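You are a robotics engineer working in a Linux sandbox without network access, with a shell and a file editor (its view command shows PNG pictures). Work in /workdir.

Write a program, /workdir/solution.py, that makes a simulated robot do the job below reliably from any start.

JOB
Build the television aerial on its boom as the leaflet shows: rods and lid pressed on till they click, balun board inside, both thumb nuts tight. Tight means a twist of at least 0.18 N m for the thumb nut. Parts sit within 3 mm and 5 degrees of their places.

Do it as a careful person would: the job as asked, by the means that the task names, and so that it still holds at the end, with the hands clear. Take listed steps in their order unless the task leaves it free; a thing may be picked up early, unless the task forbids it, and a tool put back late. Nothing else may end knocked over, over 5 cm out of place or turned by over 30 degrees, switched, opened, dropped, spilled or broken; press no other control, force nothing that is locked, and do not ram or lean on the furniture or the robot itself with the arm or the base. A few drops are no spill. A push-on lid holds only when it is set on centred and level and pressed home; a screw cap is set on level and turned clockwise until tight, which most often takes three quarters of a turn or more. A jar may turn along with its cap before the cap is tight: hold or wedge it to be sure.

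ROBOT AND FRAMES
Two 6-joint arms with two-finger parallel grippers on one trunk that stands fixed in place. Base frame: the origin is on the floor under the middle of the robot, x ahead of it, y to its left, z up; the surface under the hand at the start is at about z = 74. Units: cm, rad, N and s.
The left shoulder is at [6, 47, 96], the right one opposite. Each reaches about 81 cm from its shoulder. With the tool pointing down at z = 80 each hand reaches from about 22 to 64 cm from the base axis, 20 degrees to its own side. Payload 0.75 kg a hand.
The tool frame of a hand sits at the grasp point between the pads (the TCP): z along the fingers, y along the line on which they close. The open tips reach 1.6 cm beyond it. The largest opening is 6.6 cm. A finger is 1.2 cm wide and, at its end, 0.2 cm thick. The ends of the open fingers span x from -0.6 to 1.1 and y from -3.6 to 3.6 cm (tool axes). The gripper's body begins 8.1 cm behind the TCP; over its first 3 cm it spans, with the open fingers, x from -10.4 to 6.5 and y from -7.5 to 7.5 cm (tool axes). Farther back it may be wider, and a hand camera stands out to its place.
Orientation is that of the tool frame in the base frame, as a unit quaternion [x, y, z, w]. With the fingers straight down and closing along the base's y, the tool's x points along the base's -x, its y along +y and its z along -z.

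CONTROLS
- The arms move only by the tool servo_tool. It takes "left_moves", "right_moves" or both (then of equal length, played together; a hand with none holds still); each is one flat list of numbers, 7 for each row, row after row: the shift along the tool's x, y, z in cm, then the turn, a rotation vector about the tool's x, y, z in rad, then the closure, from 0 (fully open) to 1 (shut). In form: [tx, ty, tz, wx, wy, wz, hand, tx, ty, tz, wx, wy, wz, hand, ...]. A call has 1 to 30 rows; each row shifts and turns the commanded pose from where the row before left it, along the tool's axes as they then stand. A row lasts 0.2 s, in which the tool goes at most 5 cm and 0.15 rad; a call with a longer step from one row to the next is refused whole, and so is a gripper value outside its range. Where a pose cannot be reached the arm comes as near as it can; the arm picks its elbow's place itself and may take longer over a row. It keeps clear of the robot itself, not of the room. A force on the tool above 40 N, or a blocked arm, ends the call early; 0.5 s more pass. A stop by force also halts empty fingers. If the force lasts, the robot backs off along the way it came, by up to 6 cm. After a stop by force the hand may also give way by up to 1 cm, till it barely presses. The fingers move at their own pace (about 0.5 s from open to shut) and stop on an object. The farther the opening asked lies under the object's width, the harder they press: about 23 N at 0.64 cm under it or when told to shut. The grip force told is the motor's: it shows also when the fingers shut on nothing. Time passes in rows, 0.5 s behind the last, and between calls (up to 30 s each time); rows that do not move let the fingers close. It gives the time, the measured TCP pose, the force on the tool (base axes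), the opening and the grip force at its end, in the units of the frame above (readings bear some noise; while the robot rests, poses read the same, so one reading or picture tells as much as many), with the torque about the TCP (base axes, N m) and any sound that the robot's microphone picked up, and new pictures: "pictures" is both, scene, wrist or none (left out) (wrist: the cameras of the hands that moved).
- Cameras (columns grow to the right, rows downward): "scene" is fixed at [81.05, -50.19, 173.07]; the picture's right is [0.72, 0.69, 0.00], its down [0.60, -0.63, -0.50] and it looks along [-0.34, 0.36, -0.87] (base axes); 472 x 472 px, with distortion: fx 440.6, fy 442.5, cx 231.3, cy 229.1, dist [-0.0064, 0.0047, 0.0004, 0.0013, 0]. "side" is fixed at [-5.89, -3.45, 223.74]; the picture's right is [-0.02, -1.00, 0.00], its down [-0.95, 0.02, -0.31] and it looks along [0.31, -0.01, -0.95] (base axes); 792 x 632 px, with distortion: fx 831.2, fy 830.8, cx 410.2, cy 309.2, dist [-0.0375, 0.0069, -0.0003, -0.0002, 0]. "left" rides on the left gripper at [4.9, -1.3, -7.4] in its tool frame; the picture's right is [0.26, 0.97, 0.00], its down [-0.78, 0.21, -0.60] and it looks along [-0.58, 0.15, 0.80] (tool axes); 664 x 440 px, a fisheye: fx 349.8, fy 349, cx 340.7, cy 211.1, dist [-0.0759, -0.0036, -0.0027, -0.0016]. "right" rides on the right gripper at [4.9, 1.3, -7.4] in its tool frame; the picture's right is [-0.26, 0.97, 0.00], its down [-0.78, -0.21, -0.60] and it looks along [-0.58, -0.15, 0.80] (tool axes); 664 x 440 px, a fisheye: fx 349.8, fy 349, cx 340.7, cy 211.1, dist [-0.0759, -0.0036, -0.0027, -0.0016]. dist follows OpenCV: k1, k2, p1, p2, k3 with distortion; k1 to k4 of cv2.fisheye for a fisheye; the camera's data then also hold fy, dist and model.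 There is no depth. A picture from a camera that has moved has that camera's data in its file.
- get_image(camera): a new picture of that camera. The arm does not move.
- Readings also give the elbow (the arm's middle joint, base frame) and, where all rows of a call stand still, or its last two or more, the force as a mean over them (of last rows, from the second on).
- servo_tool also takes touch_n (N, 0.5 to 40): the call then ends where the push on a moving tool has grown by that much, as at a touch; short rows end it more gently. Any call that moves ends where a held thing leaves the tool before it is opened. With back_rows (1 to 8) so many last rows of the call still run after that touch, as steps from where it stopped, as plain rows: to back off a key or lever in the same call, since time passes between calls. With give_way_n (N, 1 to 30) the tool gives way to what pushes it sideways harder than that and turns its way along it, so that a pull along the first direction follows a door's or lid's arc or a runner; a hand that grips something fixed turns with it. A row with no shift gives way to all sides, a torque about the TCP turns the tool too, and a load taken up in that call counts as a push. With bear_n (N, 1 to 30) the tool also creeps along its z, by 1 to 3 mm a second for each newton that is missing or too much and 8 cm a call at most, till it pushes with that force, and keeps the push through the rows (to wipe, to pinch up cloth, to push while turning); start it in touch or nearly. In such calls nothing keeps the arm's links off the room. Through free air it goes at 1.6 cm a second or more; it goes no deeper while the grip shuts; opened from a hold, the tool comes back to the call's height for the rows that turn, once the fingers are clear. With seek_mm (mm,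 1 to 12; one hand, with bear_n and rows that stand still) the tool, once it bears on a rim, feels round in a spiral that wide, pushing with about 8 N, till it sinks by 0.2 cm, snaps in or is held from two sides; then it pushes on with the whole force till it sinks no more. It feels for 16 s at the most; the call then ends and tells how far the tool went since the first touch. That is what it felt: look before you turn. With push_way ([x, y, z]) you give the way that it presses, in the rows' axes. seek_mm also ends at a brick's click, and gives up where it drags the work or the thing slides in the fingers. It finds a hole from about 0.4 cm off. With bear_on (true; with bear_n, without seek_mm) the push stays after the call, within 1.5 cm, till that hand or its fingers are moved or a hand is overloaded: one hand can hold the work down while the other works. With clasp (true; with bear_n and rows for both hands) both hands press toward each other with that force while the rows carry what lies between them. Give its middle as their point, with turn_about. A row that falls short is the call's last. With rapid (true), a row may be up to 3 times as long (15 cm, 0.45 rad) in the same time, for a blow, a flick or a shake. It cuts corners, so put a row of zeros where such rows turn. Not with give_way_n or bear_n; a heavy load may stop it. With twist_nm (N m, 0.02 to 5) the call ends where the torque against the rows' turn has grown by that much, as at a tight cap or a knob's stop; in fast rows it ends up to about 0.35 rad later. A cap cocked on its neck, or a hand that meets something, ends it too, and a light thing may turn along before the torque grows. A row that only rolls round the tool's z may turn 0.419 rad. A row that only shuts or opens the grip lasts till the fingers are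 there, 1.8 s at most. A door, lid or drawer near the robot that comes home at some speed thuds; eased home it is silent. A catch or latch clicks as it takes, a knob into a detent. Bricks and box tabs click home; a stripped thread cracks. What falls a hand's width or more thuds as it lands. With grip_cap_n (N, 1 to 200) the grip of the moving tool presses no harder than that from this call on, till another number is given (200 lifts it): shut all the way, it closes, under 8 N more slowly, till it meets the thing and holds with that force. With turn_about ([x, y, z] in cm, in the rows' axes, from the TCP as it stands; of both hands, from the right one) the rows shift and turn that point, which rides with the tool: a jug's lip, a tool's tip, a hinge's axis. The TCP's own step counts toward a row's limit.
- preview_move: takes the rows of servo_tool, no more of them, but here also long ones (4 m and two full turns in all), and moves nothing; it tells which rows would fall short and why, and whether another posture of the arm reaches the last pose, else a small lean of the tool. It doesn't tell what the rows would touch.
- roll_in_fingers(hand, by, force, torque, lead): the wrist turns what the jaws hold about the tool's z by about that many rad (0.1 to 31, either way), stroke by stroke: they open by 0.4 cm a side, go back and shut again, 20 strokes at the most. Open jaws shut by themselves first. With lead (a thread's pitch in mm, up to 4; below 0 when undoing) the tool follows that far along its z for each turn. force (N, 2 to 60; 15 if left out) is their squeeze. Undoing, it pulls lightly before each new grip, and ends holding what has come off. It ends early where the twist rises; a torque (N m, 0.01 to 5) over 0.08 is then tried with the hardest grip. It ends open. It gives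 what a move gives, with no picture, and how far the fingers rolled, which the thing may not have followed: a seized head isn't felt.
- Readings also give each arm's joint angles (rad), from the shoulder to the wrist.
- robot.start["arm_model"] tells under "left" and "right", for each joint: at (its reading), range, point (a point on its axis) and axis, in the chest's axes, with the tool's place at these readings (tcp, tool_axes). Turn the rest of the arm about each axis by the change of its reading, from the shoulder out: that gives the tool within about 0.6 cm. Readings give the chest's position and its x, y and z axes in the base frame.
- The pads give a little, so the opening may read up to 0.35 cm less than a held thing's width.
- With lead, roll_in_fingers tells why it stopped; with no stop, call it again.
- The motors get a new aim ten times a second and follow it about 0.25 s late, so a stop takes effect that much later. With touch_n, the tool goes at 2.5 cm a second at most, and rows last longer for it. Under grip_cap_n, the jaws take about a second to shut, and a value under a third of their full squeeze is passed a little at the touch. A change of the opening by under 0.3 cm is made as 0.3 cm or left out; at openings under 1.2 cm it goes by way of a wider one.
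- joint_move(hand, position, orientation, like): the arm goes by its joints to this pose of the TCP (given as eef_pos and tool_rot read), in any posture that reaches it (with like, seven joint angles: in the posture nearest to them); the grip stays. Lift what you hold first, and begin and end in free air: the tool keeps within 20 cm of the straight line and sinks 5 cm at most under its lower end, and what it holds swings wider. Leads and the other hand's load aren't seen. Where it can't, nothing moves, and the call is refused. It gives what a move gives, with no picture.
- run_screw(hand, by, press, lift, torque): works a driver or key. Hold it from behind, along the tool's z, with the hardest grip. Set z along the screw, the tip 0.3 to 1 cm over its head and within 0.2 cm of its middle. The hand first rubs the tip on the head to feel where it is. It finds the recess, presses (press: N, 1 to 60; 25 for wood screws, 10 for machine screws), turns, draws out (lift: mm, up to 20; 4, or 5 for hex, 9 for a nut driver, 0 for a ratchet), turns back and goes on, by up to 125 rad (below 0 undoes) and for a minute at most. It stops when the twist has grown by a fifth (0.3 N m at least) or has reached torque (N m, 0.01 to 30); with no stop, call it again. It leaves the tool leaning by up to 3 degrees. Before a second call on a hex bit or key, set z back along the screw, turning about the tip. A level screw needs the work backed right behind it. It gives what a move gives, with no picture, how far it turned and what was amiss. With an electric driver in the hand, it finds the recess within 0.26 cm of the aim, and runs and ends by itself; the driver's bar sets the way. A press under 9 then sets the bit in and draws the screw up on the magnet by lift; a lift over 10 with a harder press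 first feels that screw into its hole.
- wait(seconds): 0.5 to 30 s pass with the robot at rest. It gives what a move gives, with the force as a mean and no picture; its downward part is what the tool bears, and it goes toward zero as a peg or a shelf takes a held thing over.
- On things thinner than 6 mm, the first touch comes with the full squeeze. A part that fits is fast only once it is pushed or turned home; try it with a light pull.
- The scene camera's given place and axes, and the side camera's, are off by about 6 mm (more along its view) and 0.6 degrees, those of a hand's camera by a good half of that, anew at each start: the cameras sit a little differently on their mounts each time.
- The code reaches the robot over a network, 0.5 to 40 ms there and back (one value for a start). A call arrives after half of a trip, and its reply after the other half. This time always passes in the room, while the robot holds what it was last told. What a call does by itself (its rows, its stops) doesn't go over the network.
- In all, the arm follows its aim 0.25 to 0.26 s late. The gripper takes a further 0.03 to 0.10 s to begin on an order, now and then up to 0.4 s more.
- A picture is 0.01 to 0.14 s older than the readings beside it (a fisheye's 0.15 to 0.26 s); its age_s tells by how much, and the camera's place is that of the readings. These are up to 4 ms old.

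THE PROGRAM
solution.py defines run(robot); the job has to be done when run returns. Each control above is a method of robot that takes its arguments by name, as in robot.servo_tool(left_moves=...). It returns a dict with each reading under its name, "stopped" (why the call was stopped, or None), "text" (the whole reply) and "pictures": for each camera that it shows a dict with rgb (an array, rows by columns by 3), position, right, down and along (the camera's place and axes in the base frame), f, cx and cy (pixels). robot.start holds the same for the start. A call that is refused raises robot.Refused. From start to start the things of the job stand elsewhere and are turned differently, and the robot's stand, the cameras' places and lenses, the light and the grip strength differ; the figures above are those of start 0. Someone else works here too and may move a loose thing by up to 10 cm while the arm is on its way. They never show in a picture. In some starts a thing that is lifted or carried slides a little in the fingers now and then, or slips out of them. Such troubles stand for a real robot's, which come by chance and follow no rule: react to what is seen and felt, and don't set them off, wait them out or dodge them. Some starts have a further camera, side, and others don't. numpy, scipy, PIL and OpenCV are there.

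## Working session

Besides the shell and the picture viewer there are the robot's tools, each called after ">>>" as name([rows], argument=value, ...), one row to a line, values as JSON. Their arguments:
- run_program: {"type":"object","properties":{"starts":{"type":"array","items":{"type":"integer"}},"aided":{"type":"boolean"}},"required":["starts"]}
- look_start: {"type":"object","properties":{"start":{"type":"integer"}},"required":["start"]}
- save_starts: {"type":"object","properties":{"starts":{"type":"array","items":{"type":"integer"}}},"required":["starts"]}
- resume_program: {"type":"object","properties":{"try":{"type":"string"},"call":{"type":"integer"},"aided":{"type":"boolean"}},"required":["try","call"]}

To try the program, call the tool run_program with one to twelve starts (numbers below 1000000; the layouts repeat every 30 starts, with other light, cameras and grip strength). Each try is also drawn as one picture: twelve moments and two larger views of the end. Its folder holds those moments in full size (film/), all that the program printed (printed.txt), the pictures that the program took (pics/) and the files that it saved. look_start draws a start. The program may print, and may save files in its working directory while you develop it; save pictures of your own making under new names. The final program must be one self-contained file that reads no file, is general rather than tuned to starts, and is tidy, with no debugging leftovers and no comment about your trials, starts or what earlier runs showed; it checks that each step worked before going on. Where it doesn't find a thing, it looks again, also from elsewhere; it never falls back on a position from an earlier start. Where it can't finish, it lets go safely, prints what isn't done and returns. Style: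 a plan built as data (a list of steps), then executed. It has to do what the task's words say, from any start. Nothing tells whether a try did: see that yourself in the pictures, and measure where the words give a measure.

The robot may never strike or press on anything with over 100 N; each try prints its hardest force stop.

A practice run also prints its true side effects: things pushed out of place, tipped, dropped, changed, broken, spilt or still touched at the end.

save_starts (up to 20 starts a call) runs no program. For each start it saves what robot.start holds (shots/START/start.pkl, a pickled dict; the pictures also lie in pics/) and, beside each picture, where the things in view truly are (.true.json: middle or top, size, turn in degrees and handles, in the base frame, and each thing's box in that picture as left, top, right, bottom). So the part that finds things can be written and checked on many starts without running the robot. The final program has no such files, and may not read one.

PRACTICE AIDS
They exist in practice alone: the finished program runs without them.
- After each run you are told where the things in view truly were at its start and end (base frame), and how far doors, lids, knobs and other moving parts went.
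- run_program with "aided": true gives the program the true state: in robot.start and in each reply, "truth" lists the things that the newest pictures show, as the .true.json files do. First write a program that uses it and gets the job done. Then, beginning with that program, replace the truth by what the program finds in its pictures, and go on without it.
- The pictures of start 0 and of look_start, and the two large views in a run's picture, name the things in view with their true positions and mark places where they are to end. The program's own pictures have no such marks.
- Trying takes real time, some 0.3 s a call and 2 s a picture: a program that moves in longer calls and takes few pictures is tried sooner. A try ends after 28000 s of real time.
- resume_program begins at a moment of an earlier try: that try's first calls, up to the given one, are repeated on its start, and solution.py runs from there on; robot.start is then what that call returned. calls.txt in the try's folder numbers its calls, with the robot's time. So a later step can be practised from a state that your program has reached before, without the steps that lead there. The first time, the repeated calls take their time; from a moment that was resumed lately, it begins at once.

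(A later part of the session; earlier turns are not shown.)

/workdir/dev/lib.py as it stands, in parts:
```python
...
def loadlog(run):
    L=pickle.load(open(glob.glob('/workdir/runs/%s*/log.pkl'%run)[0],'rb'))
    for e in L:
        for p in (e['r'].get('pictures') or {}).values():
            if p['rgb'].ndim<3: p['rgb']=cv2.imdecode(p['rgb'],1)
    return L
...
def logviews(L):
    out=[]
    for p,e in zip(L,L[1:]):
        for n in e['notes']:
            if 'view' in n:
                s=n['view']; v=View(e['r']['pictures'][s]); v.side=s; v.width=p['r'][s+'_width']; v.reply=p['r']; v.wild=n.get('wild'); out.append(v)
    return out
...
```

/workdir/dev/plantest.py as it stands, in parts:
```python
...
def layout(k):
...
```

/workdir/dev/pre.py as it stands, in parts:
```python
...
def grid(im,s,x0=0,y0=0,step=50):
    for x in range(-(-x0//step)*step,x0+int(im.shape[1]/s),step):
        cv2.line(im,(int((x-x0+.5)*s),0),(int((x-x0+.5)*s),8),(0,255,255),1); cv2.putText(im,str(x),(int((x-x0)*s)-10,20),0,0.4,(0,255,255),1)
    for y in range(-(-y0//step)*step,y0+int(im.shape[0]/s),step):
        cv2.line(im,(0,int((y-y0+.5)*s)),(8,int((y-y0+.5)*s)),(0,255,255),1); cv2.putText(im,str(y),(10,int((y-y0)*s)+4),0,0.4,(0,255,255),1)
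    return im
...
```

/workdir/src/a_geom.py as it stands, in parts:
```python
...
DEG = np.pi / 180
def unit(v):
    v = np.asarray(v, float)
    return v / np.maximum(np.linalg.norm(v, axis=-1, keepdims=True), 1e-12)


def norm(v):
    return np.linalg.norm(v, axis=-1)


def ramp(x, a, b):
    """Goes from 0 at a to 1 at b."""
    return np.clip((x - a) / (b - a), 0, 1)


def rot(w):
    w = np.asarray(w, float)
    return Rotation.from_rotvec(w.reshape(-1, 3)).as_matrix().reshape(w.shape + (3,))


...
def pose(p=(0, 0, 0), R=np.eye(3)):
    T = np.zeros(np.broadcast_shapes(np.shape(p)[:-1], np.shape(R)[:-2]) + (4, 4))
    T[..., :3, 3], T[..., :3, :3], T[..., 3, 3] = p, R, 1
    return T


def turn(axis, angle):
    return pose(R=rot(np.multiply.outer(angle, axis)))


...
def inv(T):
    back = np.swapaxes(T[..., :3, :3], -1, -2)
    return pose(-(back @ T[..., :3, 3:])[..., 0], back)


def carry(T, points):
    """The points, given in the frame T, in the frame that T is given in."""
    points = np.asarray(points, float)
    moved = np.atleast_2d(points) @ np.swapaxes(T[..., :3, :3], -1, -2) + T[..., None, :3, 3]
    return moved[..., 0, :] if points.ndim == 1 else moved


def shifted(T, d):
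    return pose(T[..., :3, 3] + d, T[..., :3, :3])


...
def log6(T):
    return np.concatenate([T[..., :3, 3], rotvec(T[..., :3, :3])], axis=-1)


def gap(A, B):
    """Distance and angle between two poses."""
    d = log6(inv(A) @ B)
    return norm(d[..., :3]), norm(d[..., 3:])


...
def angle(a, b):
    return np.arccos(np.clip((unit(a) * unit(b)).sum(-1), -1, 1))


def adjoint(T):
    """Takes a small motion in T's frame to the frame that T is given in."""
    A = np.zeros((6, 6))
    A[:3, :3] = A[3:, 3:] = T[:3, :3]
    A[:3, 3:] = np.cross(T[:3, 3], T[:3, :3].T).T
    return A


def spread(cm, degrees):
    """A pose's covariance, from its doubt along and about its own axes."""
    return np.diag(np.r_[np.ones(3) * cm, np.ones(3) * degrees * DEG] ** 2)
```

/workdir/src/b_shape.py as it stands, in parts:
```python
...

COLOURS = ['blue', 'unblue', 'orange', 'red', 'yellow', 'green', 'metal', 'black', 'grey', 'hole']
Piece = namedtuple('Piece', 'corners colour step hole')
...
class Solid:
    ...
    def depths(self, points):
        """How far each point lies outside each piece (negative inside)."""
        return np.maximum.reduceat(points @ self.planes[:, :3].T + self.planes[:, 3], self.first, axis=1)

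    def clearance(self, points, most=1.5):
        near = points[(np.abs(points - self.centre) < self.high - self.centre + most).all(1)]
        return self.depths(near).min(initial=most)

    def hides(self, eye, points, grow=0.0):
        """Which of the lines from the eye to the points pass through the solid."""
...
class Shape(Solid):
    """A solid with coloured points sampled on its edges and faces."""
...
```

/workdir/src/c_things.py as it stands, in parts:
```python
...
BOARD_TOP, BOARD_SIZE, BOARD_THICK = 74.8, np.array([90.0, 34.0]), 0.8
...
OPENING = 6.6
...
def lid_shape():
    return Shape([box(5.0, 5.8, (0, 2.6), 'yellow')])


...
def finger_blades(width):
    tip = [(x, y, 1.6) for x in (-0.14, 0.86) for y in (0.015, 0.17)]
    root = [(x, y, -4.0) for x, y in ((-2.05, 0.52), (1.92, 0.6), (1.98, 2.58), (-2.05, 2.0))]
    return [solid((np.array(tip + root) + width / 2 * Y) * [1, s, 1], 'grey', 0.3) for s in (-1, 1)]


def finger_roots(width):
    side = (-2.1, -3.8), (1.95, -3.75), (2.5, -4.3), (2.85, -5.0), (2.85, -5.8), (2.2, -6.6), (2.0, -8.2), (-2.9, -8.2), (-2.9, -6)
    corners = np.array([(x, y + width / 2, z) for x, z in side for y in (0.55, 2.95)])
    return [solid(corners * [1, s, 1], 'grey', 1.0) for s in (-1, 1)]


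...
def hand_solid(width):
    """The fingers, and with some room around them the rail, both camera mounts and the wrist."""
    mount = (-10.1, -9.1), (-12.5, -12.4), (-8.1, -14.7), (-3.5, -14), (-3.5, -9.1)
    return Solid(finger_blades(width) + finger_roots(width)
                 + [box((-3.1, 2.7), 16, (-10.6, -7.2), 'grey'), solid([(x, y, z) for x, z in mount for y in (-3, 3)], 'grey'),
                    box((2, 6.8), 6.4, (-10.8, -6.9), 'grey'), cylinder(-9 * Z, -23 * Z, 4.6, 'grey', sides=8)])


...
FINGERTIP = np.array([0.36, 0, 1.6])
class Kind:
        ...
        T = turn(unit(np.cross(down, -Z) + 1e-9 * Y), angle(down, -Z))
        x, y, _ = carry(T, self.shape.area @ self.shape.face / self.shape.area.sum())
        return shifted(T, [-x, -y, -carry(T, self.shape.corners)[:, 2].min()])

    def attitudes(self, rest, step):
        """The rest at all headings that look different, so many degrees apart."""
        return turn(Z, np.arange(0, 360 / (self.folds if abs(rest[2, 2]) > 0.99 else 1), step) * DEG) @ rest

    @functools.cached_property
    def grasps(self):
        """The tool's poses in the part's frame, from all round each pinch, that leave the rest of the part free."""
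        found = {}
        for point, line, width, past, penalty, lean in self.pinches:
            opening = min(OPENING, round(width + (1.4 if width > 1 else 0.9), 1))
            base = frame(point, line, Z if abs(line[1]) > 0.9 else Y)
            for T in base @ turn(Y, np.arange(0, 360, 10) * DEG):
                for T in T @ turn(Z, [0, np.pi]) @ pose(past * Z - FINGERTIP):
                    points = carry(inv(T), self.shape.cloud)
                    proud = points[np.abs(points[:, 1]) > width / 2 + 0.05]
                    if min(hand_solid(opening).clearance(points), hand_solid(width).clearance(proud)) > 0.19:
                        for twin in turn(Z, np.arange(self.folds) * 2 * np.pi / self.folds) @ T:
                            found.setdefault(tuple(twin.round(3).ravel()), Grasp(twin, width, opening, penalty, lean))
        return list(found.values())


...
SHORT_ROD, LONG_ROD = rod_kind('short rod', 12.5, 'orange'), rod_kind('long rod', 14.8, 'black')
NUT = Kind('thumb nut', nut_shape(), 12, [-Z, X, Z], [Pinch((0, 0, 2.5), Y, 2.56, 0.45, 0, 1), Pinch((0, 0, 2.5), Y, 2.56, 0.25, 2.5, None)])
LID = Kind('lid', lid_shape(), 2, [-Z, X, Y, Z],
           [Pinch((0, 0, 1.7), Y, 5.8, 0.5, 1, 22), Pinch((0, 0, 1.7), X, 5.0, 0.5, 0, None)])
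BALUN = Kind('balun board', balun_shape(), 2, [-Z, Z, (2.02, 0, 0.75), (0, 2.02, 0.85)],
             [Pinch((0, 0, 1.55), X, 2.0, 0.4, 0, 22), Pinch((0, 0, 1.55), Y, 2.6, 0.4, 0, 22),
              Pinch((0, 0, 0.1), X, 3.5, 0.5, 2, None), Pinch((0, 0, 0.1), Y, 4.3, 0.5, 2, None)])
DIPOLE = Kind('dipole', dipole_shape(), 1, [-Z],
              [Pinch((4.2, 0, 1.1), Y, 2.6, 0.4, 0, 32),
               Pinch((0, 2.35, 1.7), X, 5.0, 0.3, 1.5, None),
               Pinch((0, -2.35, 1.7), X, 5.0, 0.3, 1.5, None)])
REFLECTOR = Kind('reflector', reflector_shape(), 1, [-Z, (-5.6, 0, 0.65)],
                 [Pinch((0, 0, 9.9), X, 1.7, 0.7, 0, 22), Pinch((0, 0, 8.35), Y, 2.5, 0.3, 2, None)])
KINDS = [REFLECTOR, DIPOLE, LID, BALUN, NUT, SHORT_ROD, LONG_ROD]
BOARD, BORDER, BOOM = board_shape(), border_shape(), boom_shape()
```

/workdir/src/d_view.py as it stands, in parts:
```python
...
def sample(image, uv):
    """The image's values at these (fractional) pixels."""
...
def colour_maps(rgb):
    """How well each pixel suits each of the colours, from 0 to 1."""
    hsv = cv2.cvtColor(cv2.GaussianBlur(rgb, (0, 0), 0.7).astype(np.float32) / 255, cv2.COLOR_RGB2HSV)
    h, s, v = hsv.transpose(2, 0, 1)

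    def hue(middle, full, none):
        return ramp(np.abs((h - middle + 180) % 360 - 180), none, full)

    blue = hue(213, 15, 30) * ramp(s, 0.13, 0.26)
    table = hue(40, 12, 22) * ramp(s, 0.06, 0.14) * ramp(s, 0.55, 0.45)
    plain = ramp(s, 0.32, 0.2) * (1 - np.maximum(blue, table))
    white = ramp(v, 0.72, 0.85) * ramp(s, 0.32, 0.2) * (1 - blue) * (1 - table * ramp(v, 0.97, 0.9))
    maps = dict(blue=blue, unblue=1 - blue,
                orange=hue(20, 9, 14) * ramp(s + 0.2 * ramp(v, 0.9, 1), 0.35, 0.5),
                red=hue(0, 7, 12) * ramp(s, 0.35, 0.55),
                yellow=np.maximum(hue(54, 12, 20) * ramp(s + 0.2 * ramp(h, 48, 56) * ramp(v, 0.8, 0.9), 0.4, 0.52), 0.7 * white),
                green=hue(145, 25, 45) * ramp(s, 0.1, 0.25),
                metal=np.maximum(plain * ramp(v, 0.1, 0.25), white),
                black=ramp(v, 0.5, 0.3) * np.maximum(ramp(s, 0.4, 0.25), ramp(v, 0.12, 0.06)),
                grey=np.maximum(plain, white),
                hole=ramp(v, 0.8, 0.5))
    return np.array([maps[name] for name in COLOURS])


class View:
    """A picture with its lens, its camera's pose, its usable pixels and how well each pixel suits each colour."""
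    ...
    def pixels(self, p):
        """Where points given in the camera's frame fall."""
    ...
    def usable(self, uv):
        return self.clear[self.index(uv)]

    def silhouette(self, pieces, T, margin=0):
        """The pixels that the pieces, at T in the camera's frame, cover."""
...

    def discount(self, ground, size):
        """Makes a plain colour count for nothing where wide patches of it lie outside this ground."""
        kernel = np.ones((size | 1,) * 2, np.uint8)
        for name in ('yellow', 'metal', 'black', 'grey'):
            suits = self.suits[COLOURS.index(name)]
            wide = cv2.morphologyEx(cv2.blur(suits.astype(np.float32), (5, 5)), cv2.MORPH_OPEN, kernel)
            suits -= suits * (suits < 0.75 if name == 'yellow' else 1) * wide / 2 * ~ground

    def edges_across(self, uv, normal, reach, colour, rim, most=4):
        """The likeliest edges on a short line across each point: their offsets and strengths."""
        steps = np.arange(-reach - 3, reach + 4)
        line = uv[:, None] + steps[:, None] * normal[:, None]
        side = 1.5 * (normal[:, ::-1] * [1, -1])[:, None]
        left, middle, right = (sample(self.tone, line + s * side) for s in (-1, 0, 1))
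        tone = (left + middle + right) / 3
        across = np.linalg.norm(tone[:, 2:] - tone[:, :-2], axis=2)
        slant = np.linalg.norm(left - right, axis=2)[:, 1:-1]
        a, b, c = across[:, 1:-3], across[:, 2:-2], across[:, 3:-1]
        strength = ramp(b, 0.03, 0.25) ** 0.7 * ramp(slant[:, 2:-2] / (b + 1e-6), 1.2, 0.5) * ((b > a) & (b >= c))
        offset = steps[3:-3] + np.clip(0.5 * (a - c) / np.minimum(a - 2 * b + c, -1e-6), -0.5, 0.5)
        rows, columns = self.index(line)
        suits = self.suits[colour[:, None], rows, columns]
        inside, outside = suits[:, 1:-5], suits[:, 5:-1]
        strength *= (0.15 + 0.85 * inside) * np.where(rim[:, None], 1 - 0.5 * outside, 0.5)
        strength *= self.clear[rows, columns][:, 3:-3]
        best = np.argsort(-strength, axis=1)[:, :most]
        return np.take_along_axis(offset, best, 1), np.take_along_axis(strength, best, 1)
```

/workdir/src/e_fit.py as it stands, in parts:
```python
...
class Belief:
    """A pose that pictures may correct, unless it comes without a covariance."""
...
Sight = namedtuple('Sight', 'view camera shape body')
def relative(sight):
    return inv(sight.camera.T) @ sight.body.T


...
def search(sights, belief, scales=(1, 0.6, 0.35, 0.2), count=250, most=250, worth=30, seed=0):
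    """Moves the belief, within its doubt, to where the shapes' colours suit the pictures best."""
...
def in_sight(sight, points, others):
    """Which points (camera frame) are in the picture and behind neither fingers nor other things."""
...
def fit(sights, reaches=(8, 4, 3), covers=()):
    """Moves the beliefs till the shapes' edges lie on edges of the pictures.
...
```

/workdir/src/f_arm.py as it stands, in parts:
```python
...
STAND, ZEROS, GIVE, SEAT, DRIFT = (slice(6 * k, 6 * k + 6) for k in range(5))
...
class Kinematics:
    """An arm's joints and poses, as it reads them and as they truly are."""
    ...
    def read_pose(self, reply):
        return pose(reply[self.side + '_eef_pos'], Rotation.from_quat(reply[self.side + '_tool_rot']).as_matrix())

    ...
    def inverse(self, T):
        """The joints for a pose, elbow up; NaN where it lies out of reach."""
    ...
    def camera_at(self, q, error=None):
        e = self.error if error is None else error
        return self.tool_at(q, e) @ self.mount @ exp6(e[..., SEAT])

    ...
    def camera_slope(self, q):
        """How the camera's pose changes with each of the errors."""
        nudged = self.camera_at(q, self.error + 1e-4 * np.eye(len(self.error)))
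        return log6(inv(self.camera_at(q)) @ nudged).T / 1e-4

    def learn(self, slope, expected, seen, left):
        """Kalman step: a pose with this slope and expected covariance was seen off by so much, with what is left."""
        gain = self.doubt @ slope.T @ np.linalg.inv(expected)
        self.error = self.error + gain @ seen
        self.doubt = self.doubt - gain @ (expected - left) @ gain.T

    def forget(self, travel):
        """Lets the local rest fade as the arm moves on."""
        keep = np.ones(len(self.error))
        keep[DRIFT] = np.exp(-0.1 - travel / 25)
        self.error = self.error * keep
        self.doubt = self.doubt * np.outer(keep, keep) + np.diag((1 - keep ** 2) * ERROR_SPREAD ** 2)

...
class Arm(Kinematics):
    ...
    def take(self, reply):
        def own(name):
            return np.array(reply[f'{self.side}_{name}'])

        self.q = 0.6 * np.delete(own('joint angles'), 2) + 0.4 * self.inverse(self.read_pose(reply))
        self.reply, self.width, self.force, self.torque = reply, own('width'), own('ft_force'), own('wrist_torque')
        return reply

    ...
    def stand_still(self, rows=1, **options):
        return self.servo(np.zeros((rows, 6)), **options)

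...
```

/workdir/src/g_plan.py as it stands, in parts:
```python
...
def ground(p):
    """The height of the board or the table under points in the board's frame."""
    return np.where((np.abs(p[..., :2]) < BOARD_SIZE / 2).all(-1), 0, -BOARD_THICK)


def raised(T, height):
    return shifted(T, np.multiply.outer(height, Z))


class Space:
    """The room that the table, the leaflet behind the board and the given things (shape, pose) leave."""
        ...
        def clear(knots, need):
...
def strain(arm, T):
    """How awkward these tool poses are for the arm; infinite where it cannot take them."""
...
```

```bash
cd /workdir && cat /tmp/pt.txt; cat > src/h_spot.py <<'E'


# -------------------------------------------------------------- finding things

CELL = 0.4
WORK_AREA = np.array([[-58.0, -30], [58, 30]])
Find = namedtuple('Find', 'T support edges fill')


def merit(find):
    return find.support + find.fill


def convincing(find):
    return find.support > 0.42 and find.fill > 0.5 and merit(find) > 1.1 and find.edges > 15


def find_board(view):
    """The board's pose from a fixed camera, as a blue rectangle with table around it, and how well it fits."""
    gain = (2 * view.suits[COLOURS.index('blue')].astype(np.float32) - 1) * view.clear
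    u, v = np.meshgrid(np.arange(-85, 85, 0.5), np.arange(-50, 50, 0.5))
    inner, outer = (tuple(int(n) for n in size / 0.5 + 1) for size in (BOARD_SIZE, BOARD_SIZE + 8))
    best = None, -np.inf
    for yaw in np.arange(-120, -59, 1.5) * DEG:
        plane = shifted(turn(Z, yaw), [48, 0, BOARD_TOP])
        points = carry(inv(view.camera) @ plane, np.column_stack([u.ravel(), v.ravel(), 0 * u.ravel()]))
        flat = sample(gain, view.pixels(points)).reshape(u.shape)
        score = 2 * cv2.boxFilter(flat, -1, inner, normalize=False) - cv2.boxFilter(flat, -1, outer, normalize=False)
        at = np.unravel_index(score.argmax(), score.shape)
        if score[at] / np.prod(outer) > best[1]:
            best = plane @ pose([u[at], v[at], 0]), score[at] / np.prod(outer)
    return best


def covers(view, things):
    return [Sight(view, Belief(view.camera), shape, Belief(T)) for shape, T in things]


def colour_fit(sight, others):
    """For the shape's face points that are in sight, how well the picture suits their colours."""
    T, shape = relative(sight), sight.shape
    p = carry(T, shape.face)
    facing = (p * (shape.normal @ T[:3, :3].T)).sum(1) < 0
    seen = facing & in_sight(sight, p, others)
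    rows, columns = sight.view.index(sight.view.pixels(p[seen]))
    return sight.view.suits[shape.face_colour[seen], rows, columns].astype(float), seen.sum() / facing.sum()


def refine(kind, T, views, board, known, level=True):
    """Fits a part that lies about at T to the nearest of the views."""
    level = level and np.ptp(ground(carry(inv(board) @ T, kind.shape.corners))) == 0
    A = adjoint(inv(T) @ pose(carry(T, kind.shape.centre)))
    body = Belief(T, A @ (spread([0.4, 0.4, 0.12], [1, 1, 5]) if level else spread(0.4, [8, 8, 5])) @ A.T)
    views = [v for v in views if v.usable(v.pixels(carry(inv(v.camera) @ T, kind.shape.face[::7]))).mean() > 0.25]
    views = sorted(views, key=lambda v: norm(v.camera[:3, 3] - T[:3, 3]))[:4]
    if not views:
        return Find(T, 0, 0, 0)
    sights = [Sight(v, Belief(v.camera), kind.shape, body) for v in views]
    others = [cover for v in views for cover in covers(v, known)]
    scale = views[0].focal[0] / norm(views[0].camera[:3, 3] - T[:3, 3])
    if not level or scale > 18:
        search(sights, body, count=60, most=100, worth=0.3 * scale ** 2)
    support, edges = fit(sights, (10, 6, 4, 3) if scale > 18 else (6, 4, 3), others)
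    suits = np.concatenate([colour_fit(sight, others)[0] for sight in sights])
    return Find(body.T, support @ edges / max(edges.sum(), 1e-6), edges.sum(), suits.sum() / (len(suits) + 1))


class Scan:
    """Tries a part at every place of a patch of the work area, by its colours in the views."""

    def __init__(self, views, board, patch):
        self.views, self.board, self.pixels = views, board, {}
        x, y = np.meshgrid(*(np.arange(a, b, CELL) for a, b in patch.T), indexing='ij')
        self.grid = np.stack([x, y, ground(np.stack([x, y], -1))], -1)

    def layer(self, colour, level, masks):
        """How well the places at this height suit the colour, from -1 to 1; near views count more."""
        if level not in self.pixels:
            seen = [carry(inv(v.camera) @ self.board, self.grid.reshape(-1, 3) + level * CELL * Z) for v in self.views]
            self.pixels[level] = [(np.ravel_multi_index(v.index(v.pixels(p)), v.clear.shape).astype(np.int32),
                                   np.minimum(35 / norm(p), 2).astype(np.float32)) for v, p in zip(self.views, seen)]
        gain, total = 0, 0.25
        for view, mask, (index, near) in zip(self.views, masks, self.pixels[level]):
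            weight = near * mask.take(index)
            gain, total = gain + weight * (2 * view.suits[colour].take(index).astype(np.float32) - 1), total + weight
        return (gain / total).reshape(self.grid.shape[:2])

    def candidates(self, kind, known, places, each):
        """For each of the likeliest places, the likeliest poses there."""
        masks = [v.clear & ~v.covered(known, 1) for v in self.views]
        pad, (n, m) = int(2 * kind.shape.radius / CELL), self.grid.shape[:2]
        layer = functools.cache(lambda colour, level: np.pad(self.layer(colour, level, masks), pad))
        scores, poses = [], []
        for rest, (core, colours) in zip(kind.rests, kind.cores):
            for T in kind.attitudes(rest, 7.5 if kind.shape.radius > 5 else 15):
                cells = np.round(carry(T, core) / CELL).astype(int) + [pad, pad, 0]
                scores.append(sum(layer(c, k)[i:i + n, j:j + m] for (i, j, k), c in zip(cells.tolist(), colours)) / len(core))
                poses.append(T)
        scores, poses = np.array(scores), np.array(poses)
        best = scores.max(0)
        for _ in range(places):
            at = np.unravel_index(best.argmax(), best.shape)
            least, near = max(best[at] - 0.3, -0.1), norm(self.grid[..., :2] - self.grid[at][:2]) < 2.8
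            if best[at] < least:
                return
            best[near], local, group = -1, scores[:, near], []
            top = local.max(1)
            while len(group) < each and top.max() >= least:
                k = top.argmax()
                group.append(self.board @ shifted(poses[k], self.grid[near][local[k].argmax()]))
                top[gap(poses, poses[k])[1] < 25 * DEG] = -1
            yield group

    def parts(self, kind, number, known, spare=3):
        """Up to so many parts of this kind that the views show beyond doubt, besides the known things."""
        finds = [max((refine(kind, T, self.views, self.board, known) for T in group), key=merit)
                 for group in self.candidates(kind, known, number + spare, 8)]
        taken = []
        for find in sorted(filter(convincing, finds), key=merit, reverse=True):
            if len(taken) < number and not any(overlap(kind.shape, find.T, *thing)
                                               for thing in known + [(kind.shape, t.T) for t in taken]):
                taken.append(find)
        return taken


def overlap(shape, T, other, P):
    """Whether a fair share of one shape lies inside the other."""
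    return (other.depths(carry(inv(P) @ T, shape.face)).min(1) < 0.15).mean() > 0.2
E
cat > src/i_bench.py <<'E'


# ------------------------------------------------------- what is on the bench

DOWN = turn(Y, np.pi)
# Views for the first survey: the spot looked at (toward the arm's own side, away from the robot), heading, distance.
SURVEY = [(12, -7, 0, 36), (36, -7, 60, 34), (36, 8, 150, 34), (12, 8, -60, 34), (22, 0, -120, 30), (4, 0, 100, 30)]


class Setback(Exception):
    """A step did not work out, and may be tried anew."""


class Part:
    def __init__(self, kind, T):
        self.kind, self.T, self.fitted, self.doubted = kind, T, False, False


@functools.cache
def looking_attitudes():
    leans = [0 * X] + [rot(toward * DEG * Z) @ X * lean * DEG for lean in (15, 30, 45) for toward in range(0, 360, 30)]
    return np.concatenate([pose(R=rot(lean)) @ turn(Z, np.arange(0, 360, 30) * DEG) @ DOWN for lean in leans])


class Bench:
    """Keeps track of the board, the boom and the parts, and of the arms' errors, by pictures."""

    def __init__(self, board):
        self.board, self.parts, self.sky = board, [], Space(raised(board, 12.5), [])

    def things(self, but=None):
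        return [(BOOM, self.board)] + [(p.kind.shape, p.T) for p in self.parts if p is not but]

    def space(self, but=None):
        return Space(self.board, self.things(but))

    def loose(self, kind):
        return [p for p in self.parts if p.kind is kind and not p.fitted]

    def vantage(self, arm, target, heading, distance):
        """A tool pose, high above everything, from which the hand's camera looks down on the target."""
        eye, attitudes = arm.mount[:3, 3], looking_attitudes()
        gaze = unit(5.4 * Z - eye)
        wanted = rot(-arm.sign * heading * DEG * Z) @ ((target - arm.shoulder) * [1, 1, 0])
        cost = angle(attitudes[:, :3, :3] @ gaze, -Z) + 0.7 * angle(-attitudes[:, :3, 0] * [1, 1, 0], wanted)
        tools = shifted(attitudes, target - carry(attitudes, eye + distance * gaze))[cost.argsort()]
        return next((T for T in tools[np.isfinite(strain(arm, tools))] if self.sky.clearance(hand_solid(OPENING), T) > 2), None)

    @staticmethod
    def picture(arm):
        view = View(arm.stand_still(pictures='wrist')['pictures'][arm.side])
        view.q, view.opening = arm.q, arm.width
        return view

    @staticmethod
    def mask_fingers(arm, view):
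        view.clear &= ~view.silhouette(finger_blades(view.opening) + finger_roots(view.opening), inv(arm.seat), 4)

    def register(self, arm, view, others=(), seed=0):
        """Finds the camera's true pose from the board and the boom, and learns the arm's errors from it."""
        slope = arm.camera_slope(view.q)
        expected = slope @ arm.doubt @ slope.T
        camera, board = Belief(arm.camera_at(view.q), expected), Belief(self.board)
        blur = view.focal[0] * np.sqrt(np.trace(expected[3:, 3:]) + np.trace(expected[:3, :3]) / 30 ** 2)
        boom = Sight(view, camera, BOOM, board)
        if blur > 10:
            search([Sight(view, camera, BORDER, board), boom], camera, most=400, worth=300, seed=seed)
        hidden = [Sight(view, camera, shape, Belief(T)) for shape, T in others]
        support, edges = fit([Sight(view, camera, BOARD, board), boom], (12, 8, 5, 3), hidden)
        arm.learn(slope, expected, log6(inv(camera.prior) @ camera.T), camera.covariance)
        view.camera = camera.T
        return (2 * support - 1) @ edges

    def calibrate(self, arm, views):
        """Finds the camera's seat from the open fingers, then the errors that best explain all the views."""
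        camera, tool = Belief(arm.mount, arm.doubt[SEAT, SEAT]), Belief(np.eye(4))
        blades, roots = Shape(finger_blades(OPENING)), Shape(finger_roots(OPENING))
        fit([Sight(v, camera, blades, tool) for v in views], (30, 18, 10, 5, 3), [Sight(v, camera, roots, tool) for v in views])
        arm.error[SEAT], arm.doubt[SEAT, SEAT] = log6(inv(arm.mount) @ camera.T), camera.covariance + spread(0.02, 0.05)
        for view in views:
            self.mask_fingers(arm, view)
        before, outcomes = (arm.error, arm.doubt), []

        def go_through(order, seed):
            score = 0
            for view in order:
                arm.forget(100)
                score += self.register(arm, view, seed=seed)
            return score

        for seed in range(2 * len(views)):
            arm.error, arm.doubt = before
            order = views[seed // 2:] + views[:seed // 2]
            outcomes.append((go_through(order[::-1] if seed % 2 else order, seed), arm.error, arm.doubt))
        _, arm.error, doubt = max(outcomes, key=lambda outcome: outcome[0])
        arm.doubt = doubt + 0.01 * before[1]
        score = go_through(views, 0)
        for view in views:
            view.discount(self.board)
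        return score

    def look(self, arm, held=None):
        """Takes a picture with this hand, and notes which parts are no longer where they lay."""
        view = self.picture(arm)
        self.mask_fingers(arm, view)
        self.register(arm, view, self.things()[1:])
        view.discount(self.board)
        sights = covers(view, self.things())
        for part, sight in zip(self.parts, sights[1:]):
            if not part.fitted and part is not held and norm(view.camera[:3, 3] - part.T[:3, 3]) < 35:
                suits, share = colour_fit(sight, sights)
                part.doubted |= share > 0.6 and suits.mean() < 0.22
        return view

    def take_stock(self, views, wanted, patch=WORK_AREA):
        """Adds those of the wanted parts (kind: number) that are still missing and that the views show."""
        scan = Scan(views, self.board, patch)
        for kind in KINDS:
            missing = wanted.get(kind, 0) - sum(p.kind is kind for p in self.parts)
            if missing > 0:
                self.parts += [Part(kind, find.T) for find in scan.parts(kind, missing, self.things())]

    def place_exactly(self, part, view):
        """Corrects a lying part's pose from a close view; False where the part is not there."""
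        known, at = self.things(but=part), carry(inv(self.board), part.T[:3, 3])[:2]
        best = refine(part.kind, part.T, [view], self.board, known)
        if merit(best) < 1.5:
            group = next(Scan([view], self.board, at + [[-2], [2]]).candidates(part.kind, known, 1, 5), [])
            rivals = [refine(part.kind, T, [view], self.board, known) for T in group]
            rivals.append(refine(part.kind, part.T, [view], self.board, known, level=False))
            best = max([best] + [rival for rival in rivals if merit(rival) > merit(best) + 0.1], key=merit)
        part.T, part.doubted = (best.T, False) if convincing(best) else (part.T, True)
        return not part.doubted

    @staticmethod
    def find_hold(arm, view, kind, hold):
        """The pose in the tool's frame of a part that should be held about at hold; None where it is not seen."""
        A = adjoint(inv(hold) @ pose(FINGERTIP - 0.4 * Z))
        best = Find(hold, 0, 0, 0)
        for slack in (1, 3):
            body = Belief(hold, A @ spread([0.2 * slack, 0.04, 0.2 * slack], [1.2, 5 * slack, 1.2]) @ A.T)
            sight = Sight(view, Belief(arm.seat), kind.shape, body)
            if slack > 1:
                search([sight], body, worth=300)
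            (support,), (edges,) = fit([sight], (14, 9, 5, 3))
            suits = colour_fit(sight, [])[0]
            best = max(best, Find(body.T, support, edges, suits.sum() / (len(suits) + 1)), key=merit)
            if merit(best) > 1.4:
                break
        return best.T if convincing(best) else None
E
python3 - <<'E'
s=open('/workdir/src/d_view.py').read()
a=s.index("    def discount(self"); b=s.index("    def edges_across")
s=s[:a]+'''    def covered(self, things, margin=0):
        """The pixels that the things (shape, pose) cover."""
        return np.any([self.silhouette(shape.pieces, inv(self.camera) @ T, margin) for shape, T in things], axis=0)

    def discount(self, board):
        """Off the board, makes plain colours count for nothing where they come in wide patches, like the table's."""
        (h, w), T = self.clear.shape, inv(board) @ self.camera
        rays = self.rays(np.stack(np.meshgrid(np.arange(0, w, 4), np.arange(0, h, 4)), -1)) @ T[:3, :3].T
        hit = T[:2, 3] - rays[:, :2] * T[2, 3] / np.minimum(rays[:, 2:], -1e-3)
        off = cv2.resize((np.abs(hit) > BOARD_SIZE / 2).any(1).reshape(-(-h // 4), -1).astype(np.uint8), (w, h)) > 0
        kernel = np.ones((int(3.2 * self.focal[0] / T[2, 3]) | 1,) * 2, np.uint8)
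        for name in ('metal', 'black', 'grey'):
            suits = self.suits[COLOURS.index(name)]
            suits -= suits * off * cv2.morphologyEx(cv2.blur(suits.astype(np.float32), (5, 5)), cv2.MORPH_OPEN, kernel) / 2
        yellow = COLOURS.index('yellow')
        self.suits[yellow] = np.maximum(self.suits[yellow], self.suits[COLOURS.index('glare')] * np.where(off, 0.5, 0.9))

'''+s[b:]
s=s.replace("yellow=np.maximum(hue(54, 12, 20) * ramp(s + 0.2 * ramp(h, 48, 56) * ramp(v, 0.8, 0.9), 0.4, 0.52), 0.7 * white),","yellow=hue(54, 12, 20) * ramp(s + 0.2 * ramp(h, 48, 56) * ramp(v, 0.8, 0.9), 0.4, 0.52),")
s=s.replace("hole=ramp(v, 0.8, 0.5))","hole=ramp(v, 0.8, 0.5), glare=white)")
open('/workdir/src/d_view.py','w').write(s)
s=open('/workdir/src/b_shape.py').read()
s=s.replace("'grey', 'hole']","'grey', 'hole', 'glare']")
open('/workdir/src/b_shape.py','w').write(s)
s=open('/workdir/src/c_things.py').read()
s=s.replace('''    @functools.cached_property
    def grasps(self):''','''    @functools.cached_property
    def cores(self):
        """For each rest, points just under the faces that show from above, and their colours."""
        shape, cores = self.shape, []
        for T in self.rests:
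            up = T[2, :3]
            shown = ~shape.hides(shape.centre + 200 * up, shape.face + 0.1 * shape.normal)
            area = np.cumsum(shape.area * np.maximum(shape.normal @ up + 0.4, 0) * shown)
            i = np.searchsorted(area, (np.arange(60) + 0.5) / 60 * area[-1])
            cores.append((shape.face[i] - 0.1 * shape.normal[i], shape.face_colour[i]))
        return cores

    @functools.cached_property
    def grasps(self):''')
s=s.replace("lid_shape(), 2, [-Z, X, Y, Z]","lid_shape(), 2, [-Z]")
open('/workdir/src/c_things.py','w').write(s)
E
cat > dev/det2.py <<'E'
__name__='x'; exec(open('/workdir/dev/plantest.py').read())
WANT={REFLECTOR:1,DIPOLE:1,LID:1,BALUN:1,NUT:2,SHORT_ROD:4,LONG_ROD:4}
for k in map(int,sys.argv[1:]):
    L=loadlog('008_start%d'%k); V=logviews(L); S=L[0]['r']; t=time.time()
    B,sc=find_board(View(S['pictures']['scene'])); bench=Bench(B); views=[]
    for s in('left','right'):
        arm=Kinematics(S,s); W=[v for v in V if v.side==s and not v.wild]
        for v in W: v.q=arm.inverse(arm.read_pose(v.reply)); v.opening=v.width
        arm.error[SEAT]=0
        # old data: only some views have open fingers
        cal=bench.calibrate(arm,W); views+=W; print(s,'cal',round(cal),arm.error[SEAT].round(2))
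    t1=time.time(); bench.take_stock(views,WANT); print(k,'board %.2f'%sc,'t %.1f %.1f'%(t1-t,time.time()-t1),len(bench.parts))
    B0,P=layout(k); W=B0@inv(B)
    for p in bench.parts:
        c=lambda T:carry(T,p.kind.shape.centre); q=min((x for x in P if x[0] is p.kind),key=lambda x:norm(c(x[1])-c(W@p.T)))
        a=min(gap(W@p.T@turn(Z,2*np.pi*i/p.kind.folds),q[1])[1] for i in range(p.kind.folds)); f=refine(p.kind,p.T,views,B,bench.things(p))
        print('  %-12s'%p.kind.name,'%.2f %3.0f'%(norm(c(W@p.T)-c(q[1])),a/DEG),'sup %.2f fill %.2f n %d'%(f.support,f.fill,f.edges))
E
export OMP_NUM_THREADS=1; python3 dev/det2.py 0 7
```

```text
0 hops 30 29s  [thu R11] [lon L33] [lon[59. -4.] stuck True] [thu R00] [dip[56. 35.] stuck False] 21s  [('lon', 'FAIL[[59.0, -4.0]] ')]
1 hops 33 26s  [lon L33] [lon R22] [thu R00] 18s  []
2 hops 28 34s  [lon L00] [sho[ 49. -43.] stuck True] 20s  [('sho', 'FAIL[[49.0, -43.0]] ')]
3 hops 31 26s  [thu R00] [lon R33] [dip[50. 25.] stuck True] 16s  []
4 hops 36 24s  [thu R11] [lon R33] [dip[50. 28.] stuck False] 16s  []
5 hops 32 28s  [lon L11] [dip[52. 24.] stuck False] [thu R00] 17s  []
6 hops 28 21s  [lon[62. 12.] stuck True] [bal L11] 12s  [('lon', 'FAIL[[62.0, 12.0]] ')]
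7 hops 30 25s  [lon[65. -6.] stuck True] [sho L45] [dip[58. 29.] stuck True] 15s  [('lon', 'FAIL[[65.0, -6.0]] ')]
8 hops 31 23s  [dip[61. 33.] stuck True] [thu R22] 14s  []
9 hops 29 23s  [lon[61.  1.] stuck True] [dip[53. 40.] stuck False] [thu L45] 14s  [('lon', 'FAIL[[61.0, 1.0]] ')]
10 hops 30 25s  [lon[ 66. -23.] stuck True] 15s  [('lon', 'FAIL[[66.0, -23.0]] ')]
11 hops 33 23s  [thu R00] [lon L00] [lon R11] [bal[51. 49.] stuck False] 15s  []
12 hops 32 30s  [lon L11] [lon R00] [thu L45] 21s  []
13 hops 29 19s  [lon R33] [lon L11] [dip[51. 30.] stuck False] 12s  []
14 hops 32 33s  [lon L44] [lon L22] 21s  []
15 hops 31 33s  [lon[67. 29.] stuck True] [lon L33] [sho L45] 19s  [('lon', 'FAIL[[67.0, 29.0]] ')]
16 hops 24 31s  [lon[65. 27.] stuck True] [lon[53. -0.] stuck True] 18s  [('lon', 'FAIL[[65.0, 27.0], [53.0, -0.0]] ')]
17 hops 32 30s  [dip[50. 34.] stuck True] 17s  []
18 hops 27 31s  [lon[52. -1.] stuck True] [dip[50. 28.] stuck False] 21s  [('lon', 'FAIL[[52.0, -1.0]] ')]
19 hops 28 27s  [lon L44] [lon[56. -5.] stuck True] 13s  [('lon', 'FAIL[[56.0, -5.0]] ')]
20 hops 28 33s  [lon[67. 27.] stuck True] [lon L11] [thu[ 38. -22.] stuck False] 23s  [('lon', 'FAIL[[67.0, 27.0]] ')]
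21 hops 30 26s  [sho L45] [thu R00] [lon[53.  2.] stuck True] [dip[51. 31.] stuck False] 17s  [('lon', 'FAIL[[53.0, 2.0]] ')]
22 hops 25 27s  [dip[60. 31.] stuck True] [lon R22] [thu R44] [lon[52.  3.] stuck True] 18s  [('lon', 'FAIL[[52.0, 3.0]] ')]
23 hops 28 22s  [lon[54.  3.] stuck True] 13s  [('lon', 'FAIL[[54.0, 3.0]] ')]
24 hops 35 27s  [thu R00] [lon R33] [lon L22] [thu R33] [dip[56. 25.] stuck False] [lon R00] 20s  []
25 hops 33 28s  [lon R44] [dip[50. 28.] stuck False] 14s  []
26 hops 33 35s  [lon R11] [thu R00] [dip[50. 28.] stuck False] 20s  []
27 hops 31 32s  [lon L44] [thu R00] [dip[53. 29.] stuck False] 20s  [('dip', 'FAIL[[53.0, 29.0]] ')]
28 hops 25 26s  [dip[59. 39.] stuck False] [lon[59.  5.] stuck True] 17s  [('lon', 'FAIL[[59.0, 5.0]] ')]
29 hops 34 33s  [lon L22] 19s  []
left cal 1365 [-0.1  -0.43  0.24  0.   -0.    0.  ]
right cal 1292 [ 0.18 -0.14 -0.2  -0.01  0.01 -0.  ]
0 board 0.54 t 8.4 8.7 14
  reflector    0.17   1 sup 0.67 fill 0.89 n 944
  dipole       0.12   1 sup 0.76 fill 0.93 n 633
  lid          0.09   0 sup 0.91 fill 0.65 n 97
  balun board  0.09   1 sup 0.84 fill 0.73 n 184
  thumb nut    0.09   0 sup 0.83 fill 0.94 n 109
  thumb nut    0.13   1 sup 0.74 fill 0.89 n 89
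  short rod    0.21   3 sup 0.83 fill 0.89 n 59
  short rod    0.14   2 sup 0.82 fill 0.87 n 173
  short rod    0.07   1 sup 0.77 fill 0.86 n 243
  short rod    0.13   1 sup 0.82 fill 0.80 n 215
  long rod     0.12   1 sup 0.88 fill 0.90 n 282
  long rod     0.18   0 sup 0.88 fill 0.90 n 258
  long rod     0.14   0 sup 0.86 fill 0.92 n 271
  long rod     0.18   2 sup 0.78 fill 0.74 n 194
left cal 1381 [-0.03  0.35  0.06 -0.    0.01 -0.  ]
right cal 1343 [-0.16 -0.51 -0.01 -0.01  0.    0.  ]
7 board 0.38 t 6.0 11.3 13
  reflector    0.15   1 sup 0.66 fill 0.80 n 988
  dipole       0.14   1 sup 0.75 fill 0.95 n 587
  lid          0.18   1 sup 0.87 fill 0.76 n 146
  balun board  0.31   1 sup 0.71 fill 0.65 n 136
  thumb nut    0.16   6 sup 0.77 fill 0.79 n 79
  thumb nut    0.11  90 sup 0.70 fill 0.84 n 73
  short rod    0.15   1 sup 0.84 fill 0.91 n 130
  short rod    0.07   0 sup 0.82 fill 0.79 n 255
  short rod    0.04   0 sup 0.80 fill 0.77 n 257
  long rod     0.20   1 sup 0.83 fill 0.91 n 207
  long rod     0.15   1 sup 0.83 fill 0.87 n 225
  long rod     0.12   0 sup 0.89 fill 0.81 n 290
  long rod     0.13 171 sup 0.76 fill 0.82 n 146
```

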